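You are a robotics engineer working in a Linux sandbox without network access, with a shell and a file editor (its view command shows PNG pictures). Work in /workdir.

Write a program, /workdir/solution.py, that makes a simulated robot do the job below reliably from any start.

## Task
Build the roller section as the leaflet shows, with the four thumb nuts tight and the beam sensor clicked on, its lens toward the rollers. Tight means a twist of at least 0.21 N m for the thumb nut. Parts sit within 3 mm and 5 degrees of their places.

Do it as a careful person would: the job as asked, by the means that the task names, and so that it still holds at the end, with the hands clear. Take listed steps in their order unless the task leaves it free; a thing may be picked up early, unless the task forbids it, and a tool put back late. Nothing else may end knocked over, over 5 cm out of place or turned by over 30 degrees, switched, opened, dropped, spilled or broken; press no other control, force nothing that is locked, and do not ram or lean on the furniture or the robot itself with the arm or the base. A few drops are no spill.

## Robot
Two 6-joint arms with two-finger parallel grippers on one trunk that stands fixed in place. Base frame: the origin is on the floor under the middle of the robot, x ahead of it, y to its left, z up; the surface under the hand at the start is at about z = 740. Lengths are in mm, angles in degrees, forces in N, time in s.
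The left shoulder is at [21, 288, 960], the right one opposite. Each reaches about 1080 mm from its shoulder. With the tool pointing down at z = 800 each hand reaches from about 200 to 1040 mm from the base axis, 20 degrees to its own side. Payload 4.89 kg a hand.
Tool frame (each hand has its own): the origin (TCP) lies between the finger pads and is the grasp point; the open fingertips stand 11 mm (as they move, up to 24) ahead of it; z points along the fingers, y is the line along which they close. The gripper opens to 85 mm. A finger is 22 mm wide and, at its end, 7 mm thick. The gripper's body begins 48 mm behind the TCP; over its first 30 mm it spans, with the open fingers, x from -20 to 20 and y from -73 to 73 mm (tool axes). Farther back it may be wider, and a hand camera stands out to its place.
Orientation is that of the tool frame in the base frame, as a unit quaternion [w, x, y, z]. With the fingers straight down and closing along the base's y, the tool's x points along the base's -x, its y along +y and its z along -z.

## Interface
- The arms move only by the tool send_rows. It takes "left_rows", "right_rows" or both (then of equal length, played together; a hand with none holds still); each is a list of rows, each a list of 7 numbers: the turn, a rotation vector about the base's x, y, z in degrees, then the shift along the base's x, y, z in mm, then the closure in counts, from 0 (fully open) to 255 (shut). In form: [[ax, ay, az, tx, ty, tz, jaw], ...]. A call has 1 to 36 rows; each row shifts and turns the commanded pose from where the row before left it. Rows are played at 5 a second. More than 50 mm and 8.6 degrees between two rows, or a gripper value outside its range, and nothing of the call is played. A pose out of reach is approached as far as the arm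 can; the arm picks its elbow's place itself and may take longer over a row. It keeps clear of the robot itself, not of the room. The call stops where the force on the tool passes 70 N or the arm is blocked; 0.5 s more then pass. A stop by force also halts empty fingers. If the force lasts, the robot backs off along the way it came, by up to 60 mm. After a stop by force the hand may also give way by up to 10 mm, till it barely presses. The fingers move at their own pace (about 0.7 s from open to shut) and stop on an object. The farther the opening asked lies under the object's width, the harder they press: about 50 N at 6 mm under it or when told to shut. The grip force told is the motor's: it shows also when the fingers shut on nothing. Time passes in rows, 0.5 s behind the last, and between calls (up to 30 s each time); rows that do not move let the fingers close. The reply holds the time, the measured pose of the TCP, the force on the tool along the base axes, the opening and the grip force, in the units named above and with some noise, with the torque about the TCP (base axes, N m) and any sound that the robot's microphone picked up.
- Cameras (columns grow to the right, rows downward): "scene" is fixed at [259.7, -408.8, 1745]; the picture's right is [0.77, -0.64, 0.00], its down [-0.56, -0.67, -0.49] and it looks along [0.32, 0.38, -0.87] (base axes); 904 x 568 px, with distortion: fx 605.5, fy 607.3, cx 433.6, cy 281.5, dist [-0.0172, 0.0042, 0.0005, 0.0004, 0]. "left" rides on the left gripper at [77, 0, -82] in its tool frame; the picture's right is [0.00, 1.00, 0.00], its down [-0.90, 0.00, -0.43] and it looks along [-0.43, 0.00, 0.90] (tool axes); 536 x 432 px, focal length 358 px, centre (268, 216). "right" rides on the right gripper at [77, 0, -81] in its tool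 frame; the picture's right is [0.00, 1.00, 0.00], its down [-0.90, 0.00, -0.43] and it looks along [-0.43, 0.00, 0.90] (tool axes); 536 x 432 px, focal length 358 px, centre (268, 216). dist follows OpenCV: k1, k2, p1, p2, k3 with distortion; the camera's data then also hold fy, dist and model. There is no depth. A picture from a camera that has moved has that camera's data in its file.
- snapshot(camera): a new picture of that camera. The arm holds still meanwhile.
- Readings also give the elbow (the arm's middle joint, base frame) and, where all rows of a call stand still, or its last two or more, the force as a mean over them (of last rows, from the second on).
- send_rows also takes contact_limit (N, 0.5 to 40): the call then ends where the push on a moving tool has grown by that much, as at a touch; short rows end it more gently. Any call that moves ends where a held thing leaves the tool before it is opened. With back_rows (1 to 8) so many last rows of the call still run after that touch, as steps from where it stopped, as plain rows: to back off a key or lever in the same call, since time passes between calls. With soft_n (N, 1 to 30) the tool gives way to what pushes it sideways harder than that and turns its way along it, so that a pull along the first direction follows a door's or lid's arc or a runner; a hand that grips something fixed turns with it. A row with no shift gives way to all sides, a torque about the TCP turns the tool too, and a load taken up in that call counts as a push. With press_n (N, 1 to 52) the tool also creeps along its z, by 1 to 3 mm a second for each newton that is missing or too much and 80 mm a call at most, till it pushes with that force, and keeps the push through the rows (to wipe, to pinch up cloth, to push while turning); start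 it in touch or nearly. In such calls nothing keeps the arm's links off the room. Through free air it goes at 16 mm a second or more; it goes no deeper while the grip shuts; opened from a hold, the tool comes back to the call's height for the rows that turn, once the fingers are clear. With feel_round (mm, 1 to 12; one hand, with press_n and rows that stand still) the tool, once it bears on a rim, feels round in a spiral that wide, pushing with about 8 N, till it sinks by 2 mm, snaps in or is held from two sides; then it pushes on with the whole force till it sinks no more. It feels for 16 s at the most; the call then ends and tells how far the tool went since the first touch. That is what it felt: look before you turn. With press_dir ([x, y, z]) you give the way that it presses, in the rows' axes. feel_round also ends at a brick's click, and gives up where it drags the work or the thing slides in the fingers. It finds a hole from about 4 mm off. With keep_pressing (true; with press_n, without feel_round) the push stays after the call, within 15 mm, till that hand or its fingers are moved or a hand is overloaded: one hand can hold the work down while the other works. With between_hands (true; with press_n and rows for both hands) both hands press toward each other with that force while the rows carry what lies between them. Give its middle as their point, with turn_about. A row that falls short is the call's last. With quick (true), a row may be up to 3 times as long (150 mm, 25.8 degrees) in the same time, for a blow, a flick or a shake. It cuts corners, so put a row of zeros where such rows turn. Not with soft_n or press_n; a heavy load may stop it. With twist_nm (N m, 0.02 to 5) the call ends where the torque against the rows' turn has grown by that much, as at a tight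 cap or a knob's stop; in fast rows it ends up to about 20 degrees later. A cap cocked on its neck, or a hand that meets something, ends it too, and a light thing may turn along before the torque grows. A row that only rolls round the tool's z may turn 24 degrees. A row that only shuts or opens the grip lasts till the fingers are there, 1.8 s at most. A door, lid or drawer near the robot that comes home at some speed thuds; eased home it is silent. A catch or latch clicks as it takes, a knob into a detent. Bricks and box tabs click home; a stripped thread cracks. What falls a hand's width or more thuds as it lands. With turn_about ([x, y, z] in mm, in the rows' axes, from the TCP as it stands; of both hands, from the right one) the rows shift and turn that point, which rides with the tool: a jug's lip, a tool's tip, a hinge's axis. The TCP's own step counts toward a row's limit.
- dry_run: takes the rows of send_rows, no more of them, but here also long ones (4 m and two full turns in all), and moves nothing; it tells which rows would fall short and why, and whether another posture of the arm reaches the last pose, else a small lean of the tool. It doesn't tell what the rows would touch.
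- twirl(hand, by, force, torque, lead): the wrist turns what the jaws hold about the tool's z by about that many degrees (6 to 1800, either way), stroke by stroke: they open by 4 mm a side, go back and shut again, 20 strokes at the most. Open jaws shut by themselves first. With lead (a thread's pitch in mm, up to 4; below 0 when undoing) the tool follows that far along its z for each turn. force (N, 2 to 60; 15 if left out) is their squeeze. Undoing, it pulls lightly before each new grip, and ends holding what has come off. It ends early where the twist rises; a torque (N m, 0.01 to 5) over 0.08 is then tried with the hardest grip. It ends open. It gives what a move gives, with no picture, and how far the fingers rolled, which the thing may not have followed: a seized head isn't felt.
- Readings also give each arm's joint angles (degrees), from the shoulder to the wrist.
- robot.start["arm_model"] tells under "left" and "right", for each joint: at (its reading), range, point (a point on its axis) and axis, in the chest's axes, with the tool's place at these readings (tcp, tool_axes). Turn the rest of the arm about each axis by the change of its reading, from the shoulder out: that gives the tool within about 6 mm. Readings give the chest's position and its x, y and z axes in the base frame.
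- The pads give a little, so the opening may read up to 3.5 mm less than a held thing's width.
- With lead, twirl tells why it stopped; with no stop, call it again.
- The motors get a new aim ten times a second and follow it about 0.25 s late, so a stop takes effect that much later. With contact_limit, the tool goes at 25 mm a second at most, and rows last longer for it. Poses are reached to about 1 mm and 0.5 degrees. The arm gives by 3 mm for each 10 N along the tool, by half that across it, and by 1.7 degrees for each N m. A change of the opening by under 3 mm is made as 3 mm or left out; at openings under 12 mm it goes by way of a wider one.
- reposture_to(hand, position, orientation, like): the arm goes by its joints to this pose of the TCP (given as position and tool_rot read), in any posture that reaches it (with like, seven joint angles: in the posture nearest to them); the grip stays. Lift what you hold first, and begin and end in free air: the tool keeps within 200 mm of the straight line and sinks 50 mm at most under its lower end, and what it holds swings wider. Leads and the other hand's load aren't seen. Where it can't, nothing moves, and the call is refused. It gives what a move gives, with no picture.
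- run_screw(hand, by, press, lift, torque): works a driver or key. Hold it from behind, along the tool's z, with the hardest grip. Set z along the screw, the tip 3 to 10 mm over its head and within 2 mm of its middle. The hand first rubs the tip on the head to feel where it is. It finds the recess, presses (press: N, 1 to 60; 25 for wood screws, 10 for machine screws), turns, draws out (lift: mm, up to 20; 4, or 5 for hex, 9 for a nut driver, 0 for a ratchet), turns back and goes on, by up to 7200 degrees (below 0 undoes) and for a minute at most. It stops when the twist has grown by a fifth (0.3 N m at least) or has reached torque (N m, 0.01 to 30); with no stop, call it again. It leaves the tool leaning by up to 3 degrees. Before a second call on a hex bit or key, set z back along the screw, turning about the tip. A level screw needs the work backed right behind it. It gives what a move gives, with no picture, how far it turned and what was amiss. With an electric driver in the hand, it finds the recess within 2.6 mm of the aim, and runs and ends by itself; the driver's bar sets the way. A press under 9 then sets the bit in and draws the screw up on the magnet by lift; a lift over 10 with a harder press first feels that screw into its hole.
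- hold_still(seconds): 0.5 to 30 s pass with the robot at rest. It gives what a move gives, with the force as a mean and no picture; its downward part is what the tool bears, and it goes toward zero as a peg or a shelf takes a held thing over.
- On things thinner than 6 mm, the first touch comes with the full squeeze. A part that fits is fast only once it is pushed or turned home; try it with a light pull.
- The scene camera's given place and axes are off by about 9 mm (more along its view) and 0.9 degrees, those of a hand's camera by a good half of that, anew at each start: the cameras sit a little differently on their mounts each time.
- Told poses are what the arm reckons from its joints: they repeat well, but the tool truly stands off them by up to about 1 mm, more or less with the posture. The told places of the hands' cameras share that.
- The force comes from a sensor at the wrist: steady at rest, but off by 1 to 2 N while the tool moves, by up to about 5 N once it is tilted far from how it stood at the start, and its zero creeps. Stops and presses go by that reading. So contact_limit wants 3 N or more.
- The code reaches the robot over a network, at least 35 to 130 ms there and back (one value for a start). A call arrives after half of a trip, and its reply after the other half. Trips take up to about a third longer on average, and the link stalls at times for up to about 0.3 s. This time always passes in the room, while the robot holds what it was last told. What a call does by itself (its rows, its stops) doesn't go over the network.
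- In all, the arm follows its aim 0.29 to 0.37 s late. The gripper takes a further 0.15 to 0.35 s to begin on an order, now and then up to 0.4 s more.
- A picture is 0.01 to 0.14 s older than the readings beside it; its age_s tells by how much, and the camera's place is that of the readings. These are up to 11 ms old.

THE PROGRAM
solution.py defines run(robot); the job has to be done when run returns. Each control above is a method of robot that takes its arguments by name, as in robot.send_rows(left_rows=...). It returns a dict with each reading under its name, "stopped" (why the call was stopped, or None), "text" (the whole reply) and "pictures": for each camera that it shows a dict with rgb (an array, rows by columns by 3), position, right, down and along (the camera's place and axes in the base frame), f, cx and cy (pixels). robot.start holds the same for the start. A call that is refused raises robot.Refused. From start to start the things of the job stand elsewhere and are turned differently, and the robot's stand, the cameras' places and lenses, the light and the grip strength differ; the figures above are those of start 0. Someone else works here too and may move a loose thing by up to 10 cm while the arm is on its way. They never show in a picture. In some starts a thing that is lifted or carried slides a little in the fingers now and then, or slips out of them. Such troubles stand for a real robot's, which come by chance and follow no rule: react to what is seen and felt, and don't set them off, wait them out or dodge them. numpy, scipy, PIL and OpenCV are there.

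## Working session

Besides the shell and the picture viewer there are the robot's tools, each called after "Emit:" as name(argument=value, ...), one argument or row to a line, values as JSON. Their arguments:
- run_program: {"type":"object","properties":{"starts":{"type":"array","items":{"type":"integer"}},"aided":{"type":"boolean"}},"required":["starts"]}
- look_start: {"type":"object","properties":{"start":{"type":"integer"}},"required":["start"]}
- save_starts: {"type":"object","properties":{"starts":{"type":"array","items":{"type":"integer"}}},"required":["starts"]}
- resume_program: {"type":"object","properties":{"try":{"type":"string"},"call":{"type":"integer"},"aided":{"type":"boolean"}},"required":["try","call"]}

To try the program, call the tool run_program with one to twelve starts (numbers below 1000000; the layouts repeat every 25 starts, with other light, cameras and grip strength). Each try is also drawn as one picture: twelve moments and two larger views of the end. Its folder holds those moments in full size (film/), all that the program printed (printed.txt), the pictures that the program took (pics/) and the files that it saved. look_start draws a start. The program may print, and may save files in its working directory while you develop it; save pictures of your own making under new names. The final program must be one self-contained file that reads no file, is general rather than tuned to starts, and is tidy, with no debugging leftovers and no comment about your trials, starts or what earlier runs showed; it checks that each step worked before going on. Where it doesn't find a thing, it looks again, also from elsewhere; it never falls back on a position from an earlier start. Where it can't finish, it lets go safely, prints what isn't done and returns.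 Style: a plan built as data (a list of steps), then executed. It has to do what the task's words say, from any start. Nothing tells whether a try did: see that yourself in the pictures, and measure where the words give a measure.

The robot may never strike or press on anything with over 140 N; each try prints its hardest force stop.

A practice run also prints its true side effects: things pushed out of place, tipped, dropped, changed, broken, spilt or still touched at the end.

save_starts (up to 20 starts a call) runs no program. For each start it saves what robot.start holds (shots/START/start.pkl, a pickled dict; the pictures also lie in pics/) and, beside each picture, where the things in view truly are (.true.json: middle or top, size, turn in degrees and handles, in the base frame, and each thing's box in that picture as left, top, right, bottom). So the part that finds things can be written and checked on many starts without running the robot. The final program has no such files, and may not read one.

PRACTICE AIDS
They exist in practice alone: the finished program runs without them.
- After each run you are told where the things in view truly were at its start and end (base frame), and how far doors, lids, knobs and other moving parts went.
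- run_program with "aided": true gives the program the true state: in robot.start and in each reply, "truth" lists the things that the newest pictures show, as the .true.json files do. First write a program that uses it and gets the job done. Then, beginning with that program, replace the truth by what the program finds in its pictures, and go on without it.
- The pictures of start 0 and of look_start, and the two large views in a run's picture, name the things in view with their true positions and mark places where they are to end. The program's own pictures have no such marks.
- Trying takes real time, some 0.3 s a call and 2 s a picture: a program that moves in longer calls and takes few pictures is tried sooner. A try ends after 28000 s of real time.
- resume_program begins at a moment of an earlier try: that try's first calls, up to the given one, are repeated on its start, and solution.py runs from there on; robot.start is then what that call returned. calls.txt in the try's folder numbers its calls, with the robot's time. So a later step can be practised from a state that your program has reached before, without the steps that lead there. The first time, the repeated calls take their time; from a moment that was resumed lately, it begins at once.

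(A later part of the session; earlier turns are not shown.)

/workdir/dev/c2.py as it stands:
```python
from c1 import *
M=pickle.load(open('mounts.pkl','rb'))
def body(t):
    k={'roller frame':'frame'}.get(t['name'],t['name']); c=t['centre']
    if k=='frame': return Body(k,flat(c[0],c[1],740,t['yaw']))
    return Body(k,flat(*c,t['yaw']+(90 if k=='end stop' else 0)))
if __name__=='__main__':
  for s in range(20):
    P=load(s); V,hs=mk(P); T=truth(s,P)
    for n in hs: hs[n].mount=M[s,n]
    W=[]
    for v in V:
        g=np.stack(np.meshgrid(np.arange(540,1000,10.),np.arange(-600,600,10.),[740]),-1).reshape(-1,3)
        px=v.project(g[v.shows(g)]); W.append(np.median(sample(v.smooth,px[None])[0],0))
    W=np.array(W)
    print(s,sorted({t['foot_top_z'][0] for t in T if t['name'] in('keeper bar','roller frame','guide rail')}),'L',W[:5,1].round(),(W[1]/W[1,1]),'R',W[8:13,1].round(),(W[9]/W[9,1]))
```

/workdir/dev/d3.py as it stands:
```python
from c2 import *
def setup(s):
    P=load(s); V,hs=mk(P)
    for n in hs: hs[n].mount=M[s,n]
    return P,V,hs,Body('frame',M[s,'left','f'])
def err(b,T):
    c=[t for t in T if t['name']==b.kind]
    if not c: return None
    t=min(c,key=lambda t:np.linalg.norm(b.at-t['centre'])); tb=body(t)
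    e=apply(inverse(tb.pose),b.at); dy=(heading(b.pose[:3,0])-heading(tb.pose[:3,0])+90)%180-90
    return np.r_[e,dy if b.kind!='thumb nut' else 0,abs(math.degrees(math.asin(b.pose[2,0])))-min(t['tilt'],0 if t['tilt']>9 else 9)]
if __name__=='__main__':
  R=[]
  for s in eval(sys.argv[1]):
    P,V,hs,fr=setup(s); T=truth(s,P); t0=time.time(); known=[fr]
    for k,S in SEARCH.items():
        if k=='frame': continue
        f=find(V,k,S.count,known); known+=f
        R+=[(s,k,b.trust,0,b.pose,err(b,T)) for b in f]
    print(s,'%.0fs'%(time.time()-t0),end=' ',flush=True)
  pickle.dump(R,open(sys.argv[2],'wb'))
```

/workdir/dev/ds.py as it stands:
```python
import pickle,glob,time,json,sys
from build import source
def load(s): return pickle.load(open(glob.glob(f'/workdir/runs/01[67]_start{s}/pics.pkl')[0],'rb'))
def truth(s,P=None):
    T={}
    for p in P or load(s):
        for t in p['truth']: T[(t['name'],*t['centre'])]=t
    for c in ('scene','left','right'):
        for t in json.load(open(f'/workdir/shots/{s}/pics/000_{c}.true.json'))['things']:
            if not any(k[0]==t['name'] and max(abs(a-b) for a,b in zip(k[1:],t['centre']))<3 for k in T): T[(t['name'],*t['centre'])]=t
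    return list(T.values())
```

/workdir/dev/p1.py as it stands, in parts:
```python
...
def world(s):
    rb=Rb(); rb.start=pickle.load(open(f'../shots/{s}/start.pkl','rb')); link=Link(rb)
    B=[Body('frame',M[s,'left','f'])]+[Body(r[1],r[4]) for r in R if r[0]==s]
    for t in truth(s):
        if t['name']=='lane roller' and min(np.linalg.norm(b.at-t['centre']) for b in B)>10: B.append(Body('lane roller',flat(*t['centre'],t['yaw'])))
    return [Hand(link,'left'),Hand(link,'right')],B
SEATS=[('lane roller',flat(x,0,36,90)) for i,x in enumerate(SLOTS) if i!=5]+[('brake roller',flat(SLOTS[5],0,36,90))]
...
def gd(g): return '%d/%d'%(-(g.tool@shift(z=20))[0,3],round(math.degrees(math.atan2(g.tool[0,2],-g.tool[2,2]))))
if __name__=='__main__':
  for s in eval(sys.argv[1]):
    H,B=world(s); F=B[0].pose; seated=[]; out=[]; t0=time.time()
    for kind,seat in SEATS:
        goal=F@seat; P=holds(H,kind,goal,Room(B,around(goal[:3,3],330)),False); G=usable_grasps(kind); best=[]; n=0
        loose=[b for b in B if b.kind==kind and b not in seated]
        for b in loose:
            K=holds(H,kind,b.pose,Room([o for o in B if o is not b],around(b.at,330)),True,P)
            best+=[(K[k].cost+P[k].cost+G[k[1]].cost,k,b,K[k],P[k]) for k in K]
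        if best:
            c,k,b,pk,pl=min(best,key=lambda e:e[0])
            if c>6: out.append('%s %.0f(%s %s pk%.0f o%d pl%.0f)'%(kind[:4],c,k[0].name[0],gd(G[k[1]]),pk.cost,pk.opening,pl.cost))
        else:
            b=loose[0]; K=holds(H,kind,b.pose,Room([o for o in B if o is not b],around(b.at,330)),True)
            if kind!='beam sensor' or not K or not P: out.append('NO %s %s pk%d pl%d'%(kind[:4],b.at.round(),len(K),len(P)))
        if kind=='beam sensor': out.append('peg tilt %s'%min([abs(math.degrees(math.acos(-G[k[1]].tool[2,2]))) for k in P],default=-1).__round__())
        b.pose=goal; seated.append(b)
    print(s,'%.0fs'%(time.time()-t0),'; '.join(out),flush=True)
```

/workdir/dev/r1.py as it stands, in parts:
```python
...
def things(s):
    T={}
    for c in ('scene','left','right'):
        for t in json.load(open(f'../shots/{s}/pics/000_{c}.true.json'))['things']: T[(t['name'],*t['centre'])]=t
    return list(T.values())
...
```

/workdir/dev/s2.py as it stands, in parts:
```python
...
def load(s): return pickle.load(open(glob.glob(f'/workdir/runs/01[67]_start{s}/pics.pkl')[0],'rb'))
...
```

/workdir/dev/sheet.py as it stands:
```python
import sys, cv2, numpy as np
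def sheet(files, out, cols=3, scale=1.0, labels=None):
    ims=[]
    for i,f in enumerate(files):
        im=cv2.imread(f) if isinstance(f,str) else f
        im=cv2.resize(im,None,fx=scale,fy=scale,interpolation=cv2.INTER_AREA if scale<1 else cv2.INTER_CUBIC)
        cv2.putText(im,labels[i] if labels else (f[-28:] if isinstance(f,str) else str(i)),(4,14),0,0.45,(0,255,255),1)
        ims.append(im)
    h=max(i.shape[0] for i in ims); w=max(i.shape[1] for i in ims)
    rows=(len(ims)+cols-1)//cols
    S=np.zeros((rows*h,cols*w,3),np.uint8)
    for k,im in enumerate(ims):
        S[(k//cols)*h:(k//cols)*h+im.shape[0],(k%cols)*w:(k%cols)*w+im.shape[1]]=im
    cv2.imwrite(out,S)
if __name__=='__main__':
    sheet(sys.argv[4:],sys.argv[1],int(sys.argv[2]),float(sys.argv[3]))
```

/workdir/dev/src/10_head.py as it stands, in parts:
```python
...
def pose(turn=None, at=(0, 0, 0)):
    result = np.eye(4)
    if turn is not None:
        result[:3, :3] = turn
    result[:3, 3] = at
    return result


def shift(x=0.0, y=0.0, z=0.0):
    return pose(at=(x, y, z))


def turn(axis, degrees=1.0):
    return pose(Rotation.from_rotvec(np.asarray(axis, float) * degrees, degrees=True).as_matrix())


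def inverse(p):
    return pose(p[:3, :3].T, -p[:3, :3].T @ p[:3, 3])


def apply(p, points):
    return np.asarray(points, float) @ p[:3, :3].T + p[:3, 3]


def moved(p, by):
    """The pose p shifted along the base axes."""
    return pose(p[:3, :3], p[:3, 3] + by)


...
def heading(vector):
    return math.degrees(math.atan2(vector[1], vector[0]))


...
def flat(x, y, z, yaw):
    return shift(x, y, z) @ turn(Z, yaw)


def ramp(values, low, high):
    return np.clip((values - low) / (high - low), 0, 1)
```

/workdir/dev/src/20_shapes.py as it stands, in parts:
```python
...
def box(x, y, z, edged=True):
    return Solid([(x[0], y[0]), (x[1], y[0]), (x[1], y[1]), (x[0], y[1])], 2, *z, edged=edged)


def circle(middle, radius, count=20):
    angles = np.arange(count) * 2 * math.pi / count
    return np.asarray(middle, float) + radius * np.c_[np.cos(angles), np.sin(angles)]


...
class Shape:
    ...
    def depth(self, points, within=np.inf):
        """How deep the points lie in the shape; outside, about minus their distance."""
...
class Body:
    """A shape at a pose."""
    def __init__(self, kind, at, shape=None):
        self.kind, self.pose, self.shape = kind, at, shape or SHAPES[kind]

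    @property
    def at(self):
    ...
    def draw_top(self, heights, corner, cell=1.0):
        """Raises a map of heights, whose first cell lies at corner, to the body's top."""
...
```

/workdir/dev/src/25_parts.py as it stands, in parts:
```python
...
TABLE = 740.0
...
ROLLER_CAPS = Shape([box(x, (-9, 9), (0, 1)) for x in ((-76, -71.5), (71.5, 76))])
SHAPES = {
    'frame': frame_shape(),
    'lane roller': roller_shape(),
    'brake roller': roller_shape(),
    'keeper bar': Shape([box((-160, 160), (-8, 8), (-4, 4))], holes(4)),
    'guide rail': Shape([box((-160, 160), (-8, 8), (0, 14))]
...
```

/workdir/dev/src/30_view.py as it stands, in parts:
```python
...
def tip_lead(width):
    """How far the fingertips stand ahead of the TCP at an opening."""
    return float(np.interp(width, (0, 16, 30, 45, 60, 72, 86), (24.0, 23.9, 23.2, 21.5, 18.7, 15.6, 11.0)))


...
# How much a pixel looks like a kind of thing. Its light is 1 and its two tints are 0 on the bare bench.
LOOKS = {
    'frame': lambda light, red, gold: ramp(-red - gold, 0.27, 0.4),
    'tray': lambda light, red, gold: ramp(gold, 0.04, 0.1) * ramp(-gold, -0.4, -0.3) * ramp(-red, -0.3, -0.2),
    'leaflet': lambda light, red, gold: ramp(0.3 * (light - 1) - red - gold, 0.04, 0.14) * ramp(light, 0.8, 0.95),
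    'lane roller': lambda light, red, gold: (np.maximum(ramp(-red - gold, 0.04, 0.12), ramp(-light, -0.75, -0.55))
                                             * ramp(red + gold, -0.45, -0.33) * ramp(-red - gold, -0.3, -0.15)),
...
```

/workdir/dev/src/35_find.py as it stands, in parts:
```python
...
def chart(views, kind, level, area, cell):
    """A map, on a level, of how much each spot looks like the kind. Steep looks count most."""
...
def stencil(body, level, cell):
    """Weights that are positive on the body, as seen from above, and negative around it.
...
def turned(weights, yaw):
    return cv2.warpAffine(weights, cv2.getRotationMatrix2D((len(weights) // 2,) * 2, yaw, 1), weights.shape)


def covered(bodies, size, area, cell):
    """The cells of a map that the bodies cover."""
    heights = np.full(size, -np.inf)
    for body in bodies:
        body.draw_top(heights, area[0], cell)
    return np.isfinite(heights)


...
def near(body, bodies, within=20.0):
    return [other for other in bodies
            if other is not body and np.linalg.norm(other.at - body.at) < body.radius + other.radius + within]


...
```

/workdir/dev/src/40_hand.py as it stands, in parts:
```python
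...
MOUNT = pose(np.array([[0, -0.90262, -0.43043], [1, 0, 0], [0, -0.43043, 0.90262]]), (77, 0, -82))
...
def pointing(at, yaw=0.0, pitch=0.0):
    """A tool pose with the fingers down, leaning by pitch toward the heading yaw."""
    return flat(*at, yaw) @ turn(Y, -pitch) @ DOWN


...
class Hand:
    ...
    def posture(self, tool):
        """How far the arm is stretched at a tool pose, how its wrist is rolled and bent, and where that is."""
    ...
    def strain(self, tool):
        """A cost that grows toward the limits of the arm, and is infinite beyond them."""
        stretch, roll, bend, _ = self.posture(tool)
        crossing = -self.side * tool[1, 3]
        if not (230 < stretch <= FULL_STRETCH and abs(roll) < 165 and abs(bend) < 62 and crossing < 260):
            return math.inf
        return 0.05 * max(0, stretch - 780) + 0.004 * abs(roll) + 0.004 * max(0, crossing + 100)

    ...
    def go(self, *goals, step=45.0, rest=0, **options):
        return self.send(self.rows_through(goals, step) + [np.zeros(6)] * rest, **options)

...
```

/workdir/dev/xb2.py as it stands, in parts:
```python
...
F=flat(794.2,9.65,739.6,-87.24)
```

View /workdir/view/a.png

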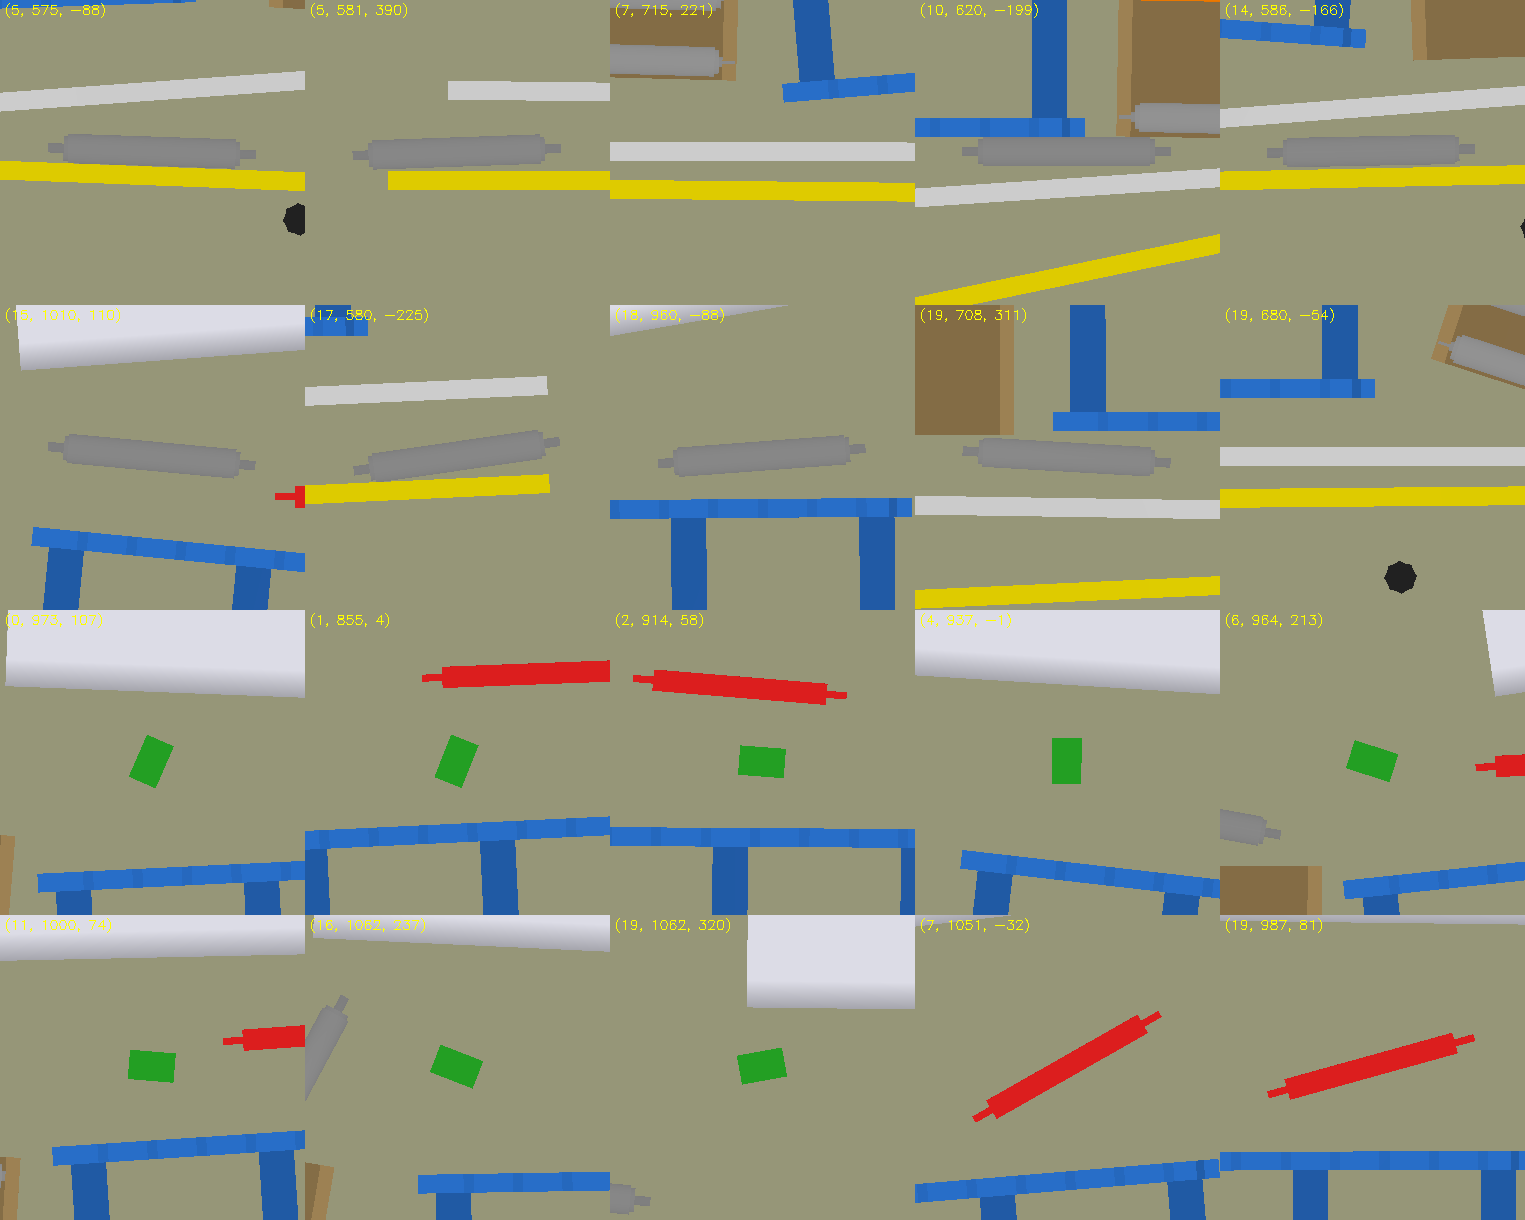

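```bash
cd /workdir/dev; cat > src/50_plan.py <<'E'


# ------------------------------------------------------------------------------------ room for the gripper

def spaced(low, high, step):
    return np.linspace(low, high, math.ceil((high - low) / step) + 1)


def skin(x, y, z, step):
    """Points all over the surface of a box."""
    points = np.array(list(itertools.product(*(spaced(*span, step) for span in (x, y, z)))))
    return points[((points == points.min(0)) | (points == points.max(0))).any(1)]


@lru_cache
def finger_points(width, opening):
    """Points around the room that the fingers and their links sweep as they shut from an opening to a width."""
    layers, inner = [], opening / 2
    for rise in (*range(0, 54, 3), *range(54, 103, 6)):
        outer = np.interp(rise, (0, 10, 42, 49, 96), (inner + 7.5, inner + 8, inner + 24, inner + 31.5, 67))
        half, z = 11 if rise < 36 else 14, tip_lead(width) - rise
        ring = np.array(list(itertools.product(spaced(-half, half, 3), spaced(width / 2, outer, 3), [z])))
        layers.append(ring[(np.abs(ring[:, 0]) == half) | (ring[:, 1] == outer) | (rise == 0)])
        if rise > 36:
            layers.append([(x, y, z) for x in (-20, 20) for y in spaced(width / 2, inner + 13, 4)])
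    points = np.vstack(layers)
    return np.vstack([points, points * (1, -1, 1)])


BODY_POINTS = np.vstack([skin((-20, 20), (-25, 25), (-78, -48), 9), skin((20, 70), (-15, 15), (-135, -105), 9),
                         apply(MOUNT, skin((-22, 22), (-22, 22), (-35, 2), 8))]
                        + [np.c_[circle((0, 0), 45, 24), np.full(24, z)] for z in range(-186, -77, 12)])
WRIST_RADIUS = 65


class Room:
    """How high things stand within an area, with margins of several sizes around them."""

    def __init__(self, bodies, area, margins=(6.0, 3.5, 2.0, 1.0), cell=1.0):
        self.corner, self.cell = area[0], cell
        heights = np.zeros(((area[1] - area[0]) / cell).astype(int), np.float32)
        for body in bodies:
            body.draw_top(heights, self.corner, cell)
        self.maps = []
        for margin in margins:
            span = np.arange(-int(margin / cell), int(margin / cell) + 1) * cell
            disk = (np.hypot(span, span[:, None]) <= margin + 0.3).astype(np.uint8)
            self.maps.append(np.maximum(cv2.dilate(heights, disk) + 0.6 * margin, TABLE + 0.5))
        self.wide = cv2.dilate(self.maps[0], np.ones((int(1.6 * WRIST_RADIUS / cell),) * 2, np.uint8)) + WRIST_RADIUS

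    def overlap(self, points, heights):
        """By how much the points would have to rise to clear a map."""
        cells = ((points[:, :2] - self.corner) / self.cell).round().astype(int)
        return (heights.take(np.ravel_multi_index(cells.T, heights.shape, 'clip')) - points[:, 2]).max()

    def arm_overlap(self, hand, tool):
        return max(self.overlap(apply(tool, BODY_POINTS), self.maps[0]), self.overlap(hand.posture(tool).joints, self.wide))

    def tightness(self, points):
        """A cost that grows as the points come near to things."""
        return next((cost for cost, heights in zip((0, 1, 3, 8), self.maps) if self.overlap(points, heights) < 0), math.inf)


def around(point, reach):
    return point[:2] + np.array([[-reach], [reach]])


# ------------------------------------------------------------------------------------ grasps
# A grasp is the tool's pose in the axes of the part. A twin is a turn that leaves the part as it is
# or, in taking it, one by which it tips into the pads as they shut. Costs tell how awkward each is.

Grasp = namedtuple('Grasp', 'tool width cost taken put')


def pinch(point, pitch, dip, width):
    """The tool pose aimed at a point, with the fingers' lowest corner dip under that."""
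    lean = math.radians(pitch)
    return pointing(point, 0, pitch) @ shift(z=(dip - 11 * abs(math.sin(lean))) / math.cos(lean) - tip_lead(width))


def twins(rolls=(), level=0.0):
    """A long part turned end for end, and rolled either way about a line along it."""
    return [(turn(Z, yaw) @ shift(z=level) @ turn(X, roll) @ shift(z=-level), 0.2 * abs(roll))
            for roll in (0, *rolls, *np.negative(rolls)) for yaw in (0, 180)]


def lengthwise(width, level, dips, offsets, best_offset, taken=twins(), put=twins()):
    """Grasps across a long part. Offsets count toward the camera, which should see that end."""
    return [Grasp(pinch((-along, 0, level), pitch, dip + dip_per_degree * abs(pitch), width), width,
                  cost + 0.04 * abs(along - best_offset) + (0.05 if pitch > 0 else -0.09) * pitch, taken, put)
            for dip, dip_per_degree, cost in dips for along in offsets for pitch in (0, 12, 24, 35, 45, -15, -30)]


def nut_grasps():
    flats = [(turn(Z, 22.5 + 45 * i), 0) for i in range(8)]
    return [Grasp(pinch((0, 0, 2), pitch, 6 + 0.045 * pitch, 25.9), 25.9, 0.08 * pitch, flats, flats)
            for pitch in (0, 10, 19, 28, 35)]


def sensor_grasps():
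    """Grasps across each pair of faces, from all round."""
    grasps = []
    for faces, width, cost in ((shift(), 25.9, 0), (turn(Z, 90), 22.0, 1), (turn(X, 90), 40.0, 2)):
        for side, lean, yaw in itertools.product((0, 90, 180, 270), (0, 12, -12, 24, -24, 35, -35), (0, 180)):
            axes = faces @ turn(Y, side + lean) @ pointing((0, 0, 0), yaw)
            skews = [(axes @ turn(axis, angle) @ inverse(axes), 0.25 * abs(angle))
                     for axis, angle in ((X, 0), (X, 15), (X, -15), (Z, 15), (Z, -15))]
            grasps.append(Grasp(axes @ shift(z=-21.5), width, cost, skews, skews[:1]))
    return grasps


@lru_cache
def grasps_of(kind):
    """The grasps of a kind of part at which neither the palm nor the camera meets it."""
    rolling = twins((9, 16, 22))
    roller = lengthwise(24.5, 0, ((6.4, 0.1, 0), (3.0, 0.1, 3)), (-62, -40, -20, 0, 20, 40, 52, 62), 20, rolling, rolling)
    grasps = {
        'lane roller': roller,
        'brake roller': roller,
        'keeper bar': lengthwise(15.8, 0, ((2.3, 0, 0),), range(-3, 82, 7), 46),
        'guide rail': lengthwise(15.8, 7, ((6.5, 0.12, 0),), range(-3, 82, 7), 46),
        'thumb nut': nut_grasps(),
        'end stop': lengthwise(18.0, 17, ((10, 0.1, 0),), (-58, -25, 0, 25, 45, 58), 25, twins((8, 15, 22), 17)),
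        'beam sensor': sensor_grasps(),
    }[kind]
    return [grasp for grasp in grasps if SHAPES[kind].depth(apply(grasp.tool, BODY_POINTS), 8).max() < -5]


# A hold is a way for a hand to have a part at one place: which twin of its pose is meant, and how
# wide the fingers stand before they shut or after they let go.
Hold = namedtuple('Hold', 'cost twin opening')
TAKING_GAPS, PUTTING_GAPS = ((8.0, 0), (5.5, 0.5), (3.5, 2), (2.2, 5)), ((5.5, 0), (3.5, 0.3), (2.2, 2))


def best_hold(hand, grasp, at, room, taking):
    best = Hold(math.inf, None, None)
    for twin, cost in grasp.taken if taking else grasp.put:
        tool = at @ twin @ grasp.tool
        if cost >= best.cost or tool[2, 2] > -0.52 or abs(tool[2, 1]) > 0.4:
            continue
        cost += hand.strain(tool) + 3 * (1 + tool[2, 2])
        if cost >= best.cost or hand.strain(moved(tool, 45 * Z)) == math.inf or room.arm_overlap(hand, tool) > 0:
            continue
        for gap, penalty in TAKING_GAPS if taking else PUTTING_GAPS:
            opening = round(grasp.width + 2 * gap + 22 * abs(tool[2, 1]))
            total = cost + penalty + room.tightness(apply(tool, finger_points(grasp.width, opening)))
            if total < best.cost:
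                best = Hold(total, twin, opening)
            if total == cost + penalty:
                break
    return best


# ------------------------------------------------------------------------------------ planning

Move = namedtuple('Move', 'cost part hand grasp pick goal place')
STAGE_STANCES = {'beam sensor': [shift(z=20), shift(z=11) @ turn(Y, 90)]}
EXTRA_MOVE = 12.0


class Planner:
    """Finds moves that bring parts to their seats among the given bodies."""

    def __init__(self, hands, bodies, bench):
        self.hands, self.bodies, self.bench = hands, bodies, bench

    def without(self, body):
        return Planner(self.hands, [other for other in self.bodies if other is not body], self.bench)

    @cached_property
    def room(self):
        return Room(self.bodies, BENCH)

    def holds(self, kind, at, taking, among=None):
        """For each hand and each grasp that can have a part at a pose, the best hold."""
        grasps = grasps_of(kind)
        among = itertools.product(self.hands, range(len(grasps))) if among is None else among
        found = {(hand, i): best_hold(hand, grasps[i], at, self.room, taking) for hand, i in among}
        return {key: hold for key, hold in found.items() if hold.cost < math.inf}

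    def offers(self, kind, goals):
        """For each hand and grasp the cheapest of the goals, which come with costs, and the hold there."""
        offers = {}
        for goal, cost in goals:
            for key, hold in self.holds(kind, goal, False).items():
                if key not in offers or cost + hold.cost < offers[key][0]:
                    offers[key] = (cost + hold.cost, goal, hold)
        return offers

    def best_move(self, part, offers):
        """The cheapest move of a part, which is not among the bodies, that takes up one of the offers."""
        moves = []
        for (hand, i), pick in self.holds(part.kind, part.pose, True, offers).items():
            grasp, (cost, goal, place) = grasps_of(part.kind)[i], offers[hand, i]
            cost += grasp.cost + pick.cost + np.linalg.norm(goal[:3, 3] - part.at) / 300 + 4 * part.failures
            moves.append(Move(cost, part, hand, grasp, pick, goal, place))
        return cheapest(moves)

    def stages(self, kind, count=3):
        """Poses in which a part of the kind can be put down on free parts of the bench."""
        cell, poses = 5, []
        heights = self.room.maps[0][::cell, ::cell]
        inside = np.zeros(heights.shape, np.uint8)
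        cv2.fillConvexPoly(inside, ((self.bench - BENCH[0]) / cell).astype(np.int32)[:, ::-1], 1)
        free = cell * cv2.distanceTransform(inside * (heights < TABLE + 1), cv2.DIST_L2, 3)
        spots = BENCH[0] + cell * np.stack(np.indices(free.shape), -1)
        merit = np.minimum(free, 90) - 0.2 * np.maximum(spots[..., 0] - 750, 0) - 0.03 * np.abs(spots[..., 1])
        for _ in range(count):
            spot_ = spots[np.unravel_index(merit.argmax(), merit.shape)]
            merit[np.linalg.norm(spots - spot_, axis=2) < 170] = -np.inf
            for rest in STAGE_STANCES.get(kind, [shift(z=-SHAPES[kind].low[2])]):
                for yaw in range(0, 360 if kind == 'beam sensor' else 180, 45):
                    at = flat(*spot_, TABLE, yaw) @ rest
                    cells = ((apply(at, SHAPES[kind].dots[:, :3])[:, :2] - BENCH[0]) / cell).astype(int)
                    if free.take(np.ravel_multi_index(cells.T, free.shape, 'clip')).min() > 12:
                        poses.append(at)
        return poses

    def staged_offers(self, kind, offers):
        """Offers to put a part down where one of the given offers can be taken up next."""
        moves = (self.best_move(Body(kind, at), offers) for at in self.stages(kind))
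        return self.offers(kind, [(move.part.pose, move.cost + EXTRA_MOVE) for move in moves if move])

    def first_move(self, parts, seat, onward=None):
        """The first of at most three moves that bring one of the parts to the seat.

        Onward is the planner for the moves after the first, if more will be in the way by then.
        """
        kind, onward, moves = parts[0].kind, onward or self, []
        rooms = [(self.without(part), part) for part in parts]
        offers = onward.offers(kind, [(seat, 0)])
        for extra in range(3):
            moves += [planner.best_move(part, offers) for planner, part in rooms]
            if any(move and move.cost < EXTRA_MOVE * (extra + 1.5) for move in moves):
                break
            offers = onward.staged_offers(kind, offers) if extra < 2 else None
        return cheapest(moves)

    def clearing_move(self, parts, seat):
        """A move that takes a loose part out of the way of one of the parts."""
        for part in parts:
            for other in near(part, self.bodies, 40):
                if other.loose and self.without(other).first_move([part], seat):
                    move = self.without(other).best_move(other, self.offers(other.kind, [(at, 0) for at in self.stages(other.kind)]))
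                    if move:
                        return move
        return None


def cheapest(moves):
    return min(filter(None, moves), key=lambda move: move.cost, default=None)
E
python3 - <<'E'
p='src/20_shapes.py'; s=open(p).read()
s=s.replace("""        self.kind, self.pose, self.shape = kind, at, shape or SHAPES[kind]
""","""        self.kind, self.pose, self.shape = kind, at, shape or SHAPES[kind]
        self.loose, self.failures = kind not in ('frame', 'tray', 'leaflet'), 0
""")
open(p,'w').write(s)
p='src/40_hand.py'; s=open(p).read()
s=s.replace("abs(roll) < 165","abs(roll) < 170"); open(p,'w').write(s)
p='p1.py'; s=open(p).read()
s=s[:s.index("if __name__")]+'''if __name__=='__main__':
  for s in eval(sys.argv[1]):
    H,B=world(s); F=B[0].pose; out=[]; t0=time.time()
    bench=cv2.convexHull(np.vstack([apply(b.pose,b.shape.corners)[:,:2] for b in B]).astype(np.float32))[:,0]
    def do(m,tag):
        t=m.part.pose@m.pick.twin@m.grasp.tool
        if m.cost>8 or tag: out.append('%s%s %.0f(%s %s pk%.0f o%d pl%.0f)'%(tag,m.part.kind[:4],m.cost,m.hand.name[0],gd(m.grasp) if 'beam' not in m.part.kind else 'w%d t%d'%(m.grasp.width,math.degrees(math.acos(-t[2,2]))),m.pick.cost,m.pick.opening,m.place.cost)+(str(m.goal[:2,3].round()) if tag else ''))
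        m.part.pose=m.goal
    for n,(kind,seat) in enumerate(SEATS):
        if n==8:
            for j in (16,17):
                k=SEATS[j][0]; goal=F@SEATS[j][1]; part=[b for b in B if b.kind==k]
                for it in range(3):
                    later=Planner(H,B+[Body(a,F@b) for a,b in SEATS[8:j]],bench)
                    m=later.first_move(part,goal)
                    if m and m.cost<EXTRA_MOVE*3.5: break
                    m=Planner(H,B,bench).first_move(part,goal,later,) if False else Planner(H,B,bench).without(part[0]).best_move(part[0],later.offers(k,[(a,0) for a in later.stages(k)]))
                    if not m: out.append('NOEARLY '+k); break
                    do(m,'early ')
        goal=F@seat
        for it in range(5):
            loose=[b for b in B if b.kind==kind and b.loose]; pl=Planner(H,B,bench)
            m=pl.first_move(loose,goal)
            if m: do(m,'' if m.goal is goal else 'stage ')
            else:
                m=pl.clearing_move(loose,goal)
                if not m: out.append('NO %s %s'%(kind[:4],loose[0].at.round())); loose[0].pose=goal; loose[0].loose=False; break
                do(m,'clear ')
            if m.goal is goal: m.part.loose=False; break
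    print(s,'%.0fs'%(time.time()-t0),'; '.join(out),flush=True)
'''
open(p,'w').write(s)
E
cat > pp.sh <<'E'
export OMP_NUM_THREADS=1 OPENBLAS_NUM_THREADS=1; python3 p1.py "${1:-range(10)}" > /tmp/o1 & python3 p1.py "${2:-range(10,20)}" > /tmp/o2; wait; cat /tmp/o1 /tmp/o2
E
time bash pp.sh
```

```text
0 12s stage beam 27(l w25 t24 pk1 o42 pl1)[590. 170.]; beam 12(l w25 t54 pk1 o42 pl10)
1 12s stage beam 26(l w25 t0 pk1 o42 pl0)[555. 215.]; beam 11(l w25 t54 pk2 o42 pl9)
2 23s lane 9(l 20/0 pk4 o39 pl2); stage beam 31(l w40 t12 pk0 o56 pl0)[590. 190.]; stage beam 16(l w25 t54 pk2 o42 pl1)[590. 295.]
3 21s beam 11(l w25 t55 pk2 o42 pl9)
4 16s stage beam 31(r w40 t34 pk3 o56 pl1)[ 545. -170.]; beam 12(r w25 t54 pk2 o42 pl9)
5 61s NO lane [575. -88. 752.]; NO lane [581. 390. 752.]; stage beam 28(l w25 t12 pk0 o42 pl0)[625. 330.]; stage beam 15(l w25 t35 pk1 o42 pl1)[690. 420.]
6 12s end  9(l 45/0 pk4 o40 pl3); stage beam 27(l w40 t12 pk0 o56 pl0)[595. 230.]; beam 11(l w25 t54 pk1 o42 pl9)
7 11s lane 16(l 40/12 pk6 o44 pl3); NOEARLY end stop; keep 10(l 41/24 pk3 o27 pl5); NO keep [715. 221. 744.]; NO end  [1051.  -32.  768.]; stage beam 17(l w25 t35 pk1 o42 pl2)[700. 125.]
8 23s lane 20(r 52/0 pk14 o38 pl1); end  9(r 1/-15 pk3 o34 pl3); stage beam 25(l w25 t12 pk0 o42 pl0)[600. 185.]; beam 11(l w25 t54 pk1 o42 pl9)
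9 11s stage beam 17(l w25 t35 pk1 o42 pl1)[595. 210.]
10 35s NO lane [ 620. -199.  752.]; stage beam 25(l w25 t0 pk0 o42 pl0)[555. 170.]; beam 11(l w25 t54 pk2 o42 pl9)
11 16s lane 9(r 39/12 pk5 o44 pl1); early end  11(r 55/35 pk7 o42 pl1)[ 880. -310.]; NOEARLY beam sensor; keep 9(l 69/24 pk1 o32 pl5); NO beam [1000.   74.  751.]
12 19s stage beam 27(l w40 t12 pk0 o56 pl0)[540. 185.]; beam 11(l w25 t54 pk2 o42 pl9)
13 12s stage beam 17(l w25 t34 pk1 o42 pl1)[550. 220.]
14 33s NO lane [ 586. -166.  753.]; keep 11(l 67/12 pk5 o23 pl3); stage beam 29(r w25 t34 pk2 o42 pl2)[595.  90.]; beam 12(l w25 t54 pk2 o42 pl9)
15 15s lane 15(l 40/12 pk8 o38 pl2); NOEARLY beam sensor; end  11(r 43/12 pk6 o28 pl3); stage beam 36(r w25 t54 pk3 o42 pl3)[640. 220.]; stage beam 18(l w25 t54 pk2 o42 pl1)[650.  50.]
16 12s brak 8(r 39/12 pk4 o39 pl2); NOEARLY end stop; early beam 5(l w40 t35 pk1 o56 pl1)[720. 420.]; keep 14(l 72/35 pk6 o23 pl5); NO end  [1049.   21.  768.]; stage beam 17(l w25 t54 pk1 o42 pl1)[710. 305.]
17 26s NO lane [ 580. -225.  752.]; stage beam 28(l w25 t11 pk2 o42 pl1)[590.   0.]; beam 12(l w25 t54 pk2 o42 pl9)
18 19s NO lane [960. -88. 752.]; stage beam 36(l w40 t24 pk5 o58 pl1)[640. 290.]; stage beam 16(l w25 t35 pk1 o42 pl1)[645. 120.]
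19 27s NO lane [708. 311. 754.]; keep 23(l 39/0 pk14 o20 pl8); end  13(l 26/-15 pk6 o40 pl4); stage beam 34(l w40 t24 pk6 o58 pl0)[640.  70.]; beam 12(l w25 t54 pk2 o42 pl9)
real	3m35.669s
user	6m35.989s
sys	0m6.170s
```

```bash
cd /workdir/dev; cat > p3.py <<'E'
from p1 import *
def why(s,kind,at,n=4):
    H,B=world(s); b=min([b for b in B if b.kind==kind],key=lambda b:np.linalg.norm(b.at[:2]-at)); room=Room([o for o in B if o is not b],BENCH); L=[]
    for h in H:
        for g in grasps_of(kind):
            for tw,c in g.taken:
                t=b.pose@tw@g.tool
                if t[2,2]>-.52 or abs(t[2,1])>.4: continue
                p=h.posture(t); st=max(p.stretch,h.posture(moved(t,45*Z)).stretch)
                if st>830 or -h.side*t[1,3]>260: continue
                o=round(g.width+4.4+22*abs(t[2,1])); f=room.overlap(apply(t,finger_points(g.width,o)),room.maps[3]); a=room.arm_overlap(h,t)
                L.append((max(st-811,0)+max(f,0)+max(a,0)+max(abs(p.roll)-170,0),h.name[0],gd(g),g.width,'tilt%.0f roll%.0f st%.0f wr%.0f f%.1f a%.0f'%(math.degrees(math.acos(-t[2,2])),math.degrees(math.asin(t[2,1])),st,p.roll,f,a)))
    print(s,kind,b.at.round(),len(L))
    for l in sorted(L)[:n]: print('   %.1f'%l[0],*l[1:])
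if __name__=='__main__':
  for c in eval(sys.argv[1]): why(*c)
E
python3 p3.py "[(7,'end stop',(1051,-32)),(16,'end stop',(1049,21)),(11,'beam sensor',(1000,74)),(15,'beam sensor',(1000,0)),(18,'lane roller',(960,-88)),(19,'lane roller',(708,311)),(10,'lane roller',(620,-199)),(7,'keeper bar',(715,221))]"
python3 - <<'E'
import sys; sys.path.insert(0,'.')
from p1 import *
H,B=world(5); bench=cv2.convexHull(np.vstack([apply(b.pose,b.shape.corners)[:,:2] for b in B]).astype(np.float32))[:,0]
pl=Planner(H,B,bench); print(bench.round().tolist()); print([(a[:2,3].round(),round(heading(a[:3,0]))) for a in pl.stages('guide rail')], [a[:2,3] for a in pl.stages('thumb nut')][::4])
E
```

```text
7 end stop [1051.  -32.  768.] 29
   0.0 l -55/-30 18.0 tilt37 roll-22 st799 wr130 f-7.8 a-27
   0.0 l 42/35 18.0 tilt41 roll22 st801 wr-50 f-10.8 a-1
   0.1 l -55/-30 18.0 tilt33 roll-15 st811 wr131 f-17.0 a-43
   0.6 l 42/35 18.0 tilt38 roll15 st812 wr-48 f-17.9 a-4
16 end stop [1049.   21.  768.] 30
   8.9 r 22/35 18.0 tilt41 roll-22 st812 wr51 f-0.9 a8
   16.5 r -22/-30 18.0 tilt37 roll22 st820 wr-129 f-7.6 a8
   19.9 r 22/35 18.0 tilt38 roll-15 st823 wr50 f-3.7 a8
   25.0 r 43/24 18.0 tilt32 roll-22 st817 wr51 f-2.1 a19
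11 beam sensor [1000.   74.  751.] 52
   2.2 l 1/55 25.9 tilt38 roll-12 st801 wr99 f2.2 a-25
   2.2 l 1/55 25.9 tilt38 roll12 st801 wr-81 f2.2 a-18
   13.0 l 1/90 40.0 tilt28 roll14 st822 wr13 f1.8 a-9
   13.0 l 1/90 40.0 tilt28 roll-14 st822 wr-167 f1.8 a-9
15 beam sensor [1037. -127.  751.] 36
   17.0 r 1/90 40.0 tilt35 roll9 st815 wr161 f7.2 a6
   18.1 r 1/90 40.0 tilt28 roll-14 st799 wr150 f17.5 a1
   22.2 r 1/125 25.9 tilt35 roll-9 st822 wr-136 f10.8 a-2
   22.2 r 1/125 25.9 tilt35 roll9 st822 wr44 f10.8 a-2
18 lane roller [960. -88. 752.] 719
   8.0 r -63/-30 24.5 tilt30 roll0 st819 wr-85 f0.2 a-44
   10.9 r 63/24 24.5 tilt24 roll-0 st822 wr93 f-2.7 a-11
   11.3 r -61/-30 24.5 tilt30 roll0 st819 wr-85 f3.6 a-41
   11.6 r 63/24 24.5 tilt26 roll-9 st783 wr93 f11.6 a-13
19 lane roller [708. 311. 754.] 1688
   4.0 l 38/-30 24.5 tilt37 roll22 st482 wr-87 f4.0 a-40
   4.1 l -38/35 24.5 tilt41 roll-22 st492 wr96 f4.1 a-13
   4.3 l 63/35 24.5 tilt40 roll22 st475 wr-124 f4.3 a-21
   4.9 l -38/24 24.5 tilt33 roll-22 st472 wr91 f4.9 a-36
10 lane roller [ 620. -199.  752.] 2609
   11.6 l -38/24 24.5 tilt32 roll22 st628 wr-54 f11.6 a-35
   11.6 r -38/24 24.5 tilt32 roll22 st439 wr-109 f11.6 a-35
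   12.2 l 38/-30 24.5 tilt34 roll-16 st626 wr126 f12.2 a-19
   12.2 r 38/-30 24.5 tilt34 roll-16 st475 wr68 f12.2 a-19
7 keeper bar [715. 221. 744.] 257
   2.4 l 76/24 15.8 tilt24 roll-0 st653 wr112 f2.4 a-32
   2.4 r 76/24 15.8 tilt24 roll-0 st692 wr62 f2.4 a-32
   2.4 l 83/24 15.8 tilt24 roll-0 st657 wr112 f2.4 a-32
   2.4 r 83/24 15.8 tilt24 roll-0 st688 wr63 f2.4 a-32
[[1217.0, 175.0], [1128.0, 479.0], [1128.0, 479.0], [1109.0, 485.0], [744.0, 568.0], [619.0, 556.0], [609.0, 551.0], [548.0, 448.0], [548.0, 448.0], [503.0, -214.0], [559.0, -453.0], [563.0, -463.0], [573.0, -466.0], [620.0, -456.0], [888.0, -378.0], [1169.0, -242.0]]
[] [array([700., 465.]), array([780., -10.]), array([ 570., -290.])]
```

```bash
cd /workdir/dev; cat > p4.py <<'E'
from d3 import *
from sheet import sheet
LOOKS['bench']=lambda light,red,gold: ramp(light,0.62,0.75)*ramp(-abs(red),-.09,-.05)*ramp(-abs(gold),-.09,-.05)
ims=[]
for s in eval(sys.argv[1]):
    P,V,hs,fr=setup(s); c=chart(V,'bench',TABLE,BENCH,4.0); ims.append(cv2.cvtColor((c[::-1,::-1]*255).astype(np.uint8),cv2.COLOR_GRAY2BGR))
sheet(ims,'../view/a.png',4,1,[str(s) for s in eval(sys.argv[1])])
E
python3 p4.py "range(20)"
```

```text
(no output)
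```

View /workdir/view/a.png

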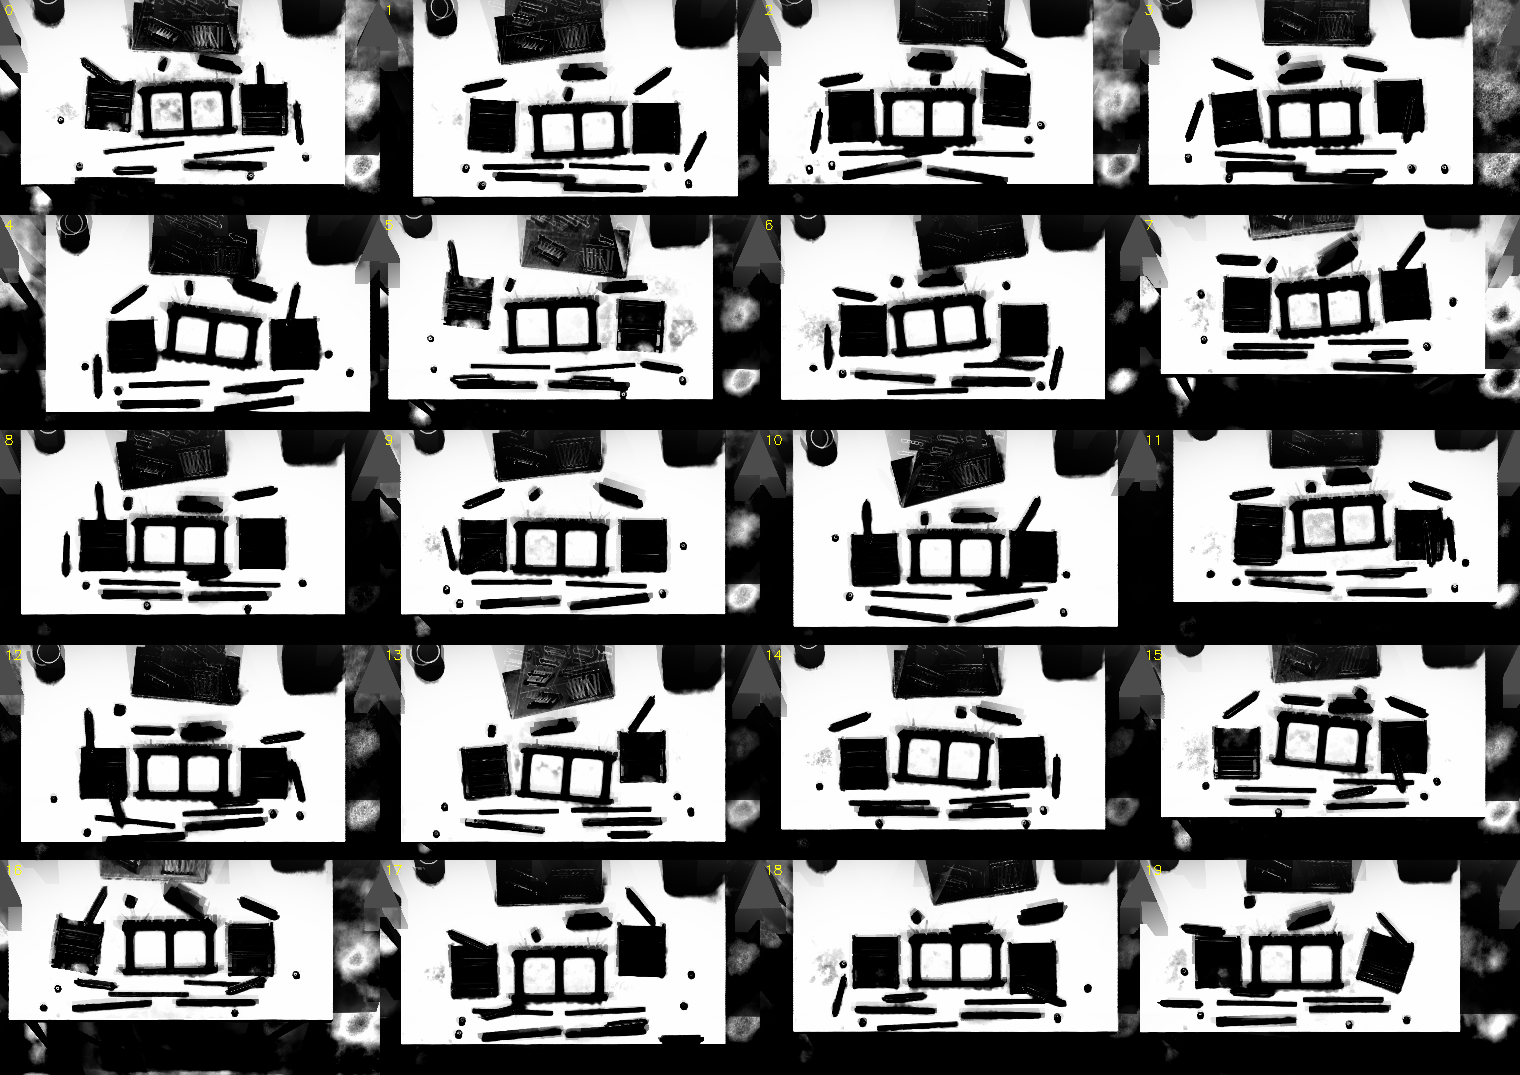

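```bash
cd /workdir/dev; python3 - <<'E'
p='src/30_view.py'; s=open(p).read()
s=s.replace("""LOOKS = {
""","""LOOKS = {
    'bench': lambda light, red, gold: ramp(light, 0.62, 0.75) * ramp(-np.maximum(abs(red), abs(gold)), -0.09, -0.05),
""")
open(p,'w').write(s)
E
cat > d12.py <<'E'
from d3 import *
R=pickle.load(open('/tmp/a.pkl','rb'))+pickle.load(open('/tmp/b.pkl','rb'))
def spot2(look,cues,known,area=BENCH,cell=2.5):
    kind='lane roller'; model=Body(kind,shift(z=17))
    best,best_yaw=np.zeros((2,*look.shape),np.float32)
    for yaw in np.arange(0,180,4):
        score=sum(cv2.filter2D(l,-1,turned(w,yaw)) for l,w in cues); best_yaw[score>best]=yaw; np.maximum(best,score,out=best)
    while best.max()>.1:
        peak=np.unravel_index(best.argmax(),best.shape); place=flat(*(area[0]+cell*np.array(peak)),TABLE,best_yaw[peak]); yield place
        taken=covered([Body(kind,place@model.pose)],best.shape,area,cell); taken[peak]=True
        best[cv2.dilate(taken.astype(np.uint8),np.ones((5,5),np.uint8))>0]=0
for s in eval(sys.argv[1]):
    P,V,hs,fr=setup(s); T=[t for t in truth(s,P) if t['name']=='lane roller']; known=[fr]+[Body(r[1],r[4]) for r in R if r[0]==s and r[1] not in('lane roller','tray')]
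    cell=2.5; m=Body('lane roller',shift(z=17)); st=stencil(m,17,cell); caps=stencil(Body('lane roller',m.pose,ROLLER_CAPS),17,cell)
    look=chart(V,'lane roller',757,BENCH,cell); nb=1-chart(V,'bench',753,BENCH,cell); bl=chart(V,'black',763,BENCH,cell); bl2=chart(V,'black',757,BENCH,cell)
    cv=covered([b for b in known if b.kind!='frame'],look.shape,BENCH,cell); cv2_=covered([b for b in known if b.kind not in('frame','keeper bar')],look.shape,BENCH,cell)
    l0=look.copy(); l0[cv]=.3; l1=look.copy(); l1[cv2_]=.3
    n0=nb.copy(); n0[covered(known,look.shape,BENCH,cell)]=.4
    out=[]
    for cues in ([(l0,st),(bl,1.3*caps)],[(l1,st),(bl,1.3*caps)],[(l1,.7*st),(n0,.5*st),(bl,1.3*caps)],[(l1,.5*st),(n0,.4*st),(np.maximum(bl,bl2),2*caps)]):
        G=list(itertools.islice(spot2(look,cues,known),30)); rk=[]
        for t in T:
            b=body(t); ok=[i for i,p in enumerate(G) if (np.abs(apply(inverse(b.pose),p[:3,3])[:2])<(12,8)).all() and abs((heading(p[:3,0])-t['yaw']+90)%180-90)<7]
            rk.append(ok[0] if ok else 99)
        out.append(sorted(rk)[-2:])
    print(s,*out,flush=True)
E
export OMP_NUM_THREADS=1 OPENBLAS_NUM_THREADS=1; python3 d12.py "range(10)" > /tmp/o1 & python3 d12.py "range(10,20)" > /tmp/o2; wait; cat /tmp/o1 /tmp/o2
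```

```text
0 [5, 7] [5, 7] [99, 99] [99, 99]
1 [5, 6] [5, 6] [5, 6] [8, 9]
2 [99, 99] [99, 99] [99, 99] [99, 99]
3 [5, 7] [5, 7] [99, 99] [99, 99]
4 [99, 99] [99, 99] [99, 99] [99, 99]
5 [10, 99] [12, 99] [7, 99] [17, 99]
6 [99, 99] [6, 99] [99, 99] [99, 99]
7 [99, 99] [99, 99] [99, 99] [99, 99]
8 [8, 99] [10, 99] [10, 99] [99, 99]
9 [5, 6] [5, 6] [7, 8] [99, 99]
10 [5, 11] [5, 99] [6, 99] [99, 99]
11 [5, 99] [5, 6] [7, 99] [99, 99]
12 [5, 99] [5, 99] [5, 99] [6, 99]
13 [5, 6] [5, 6] [5, 6] [8, 10]
14 [5, 99] [5, 99] [6, 15] [99, 99]
15 [5, 99] [5, 99] [10, 99] [99, 99]
16 [99, 99] [99, 99] [99, 99] [99, 99]
17 [7, 99] [8, 99] [99, 99] [99, 99]
18 [5, 6] [5, 6] [7, 99] [99, 99]
19 [7, 14] [7, 17] [99, 99] [99, 99]
```

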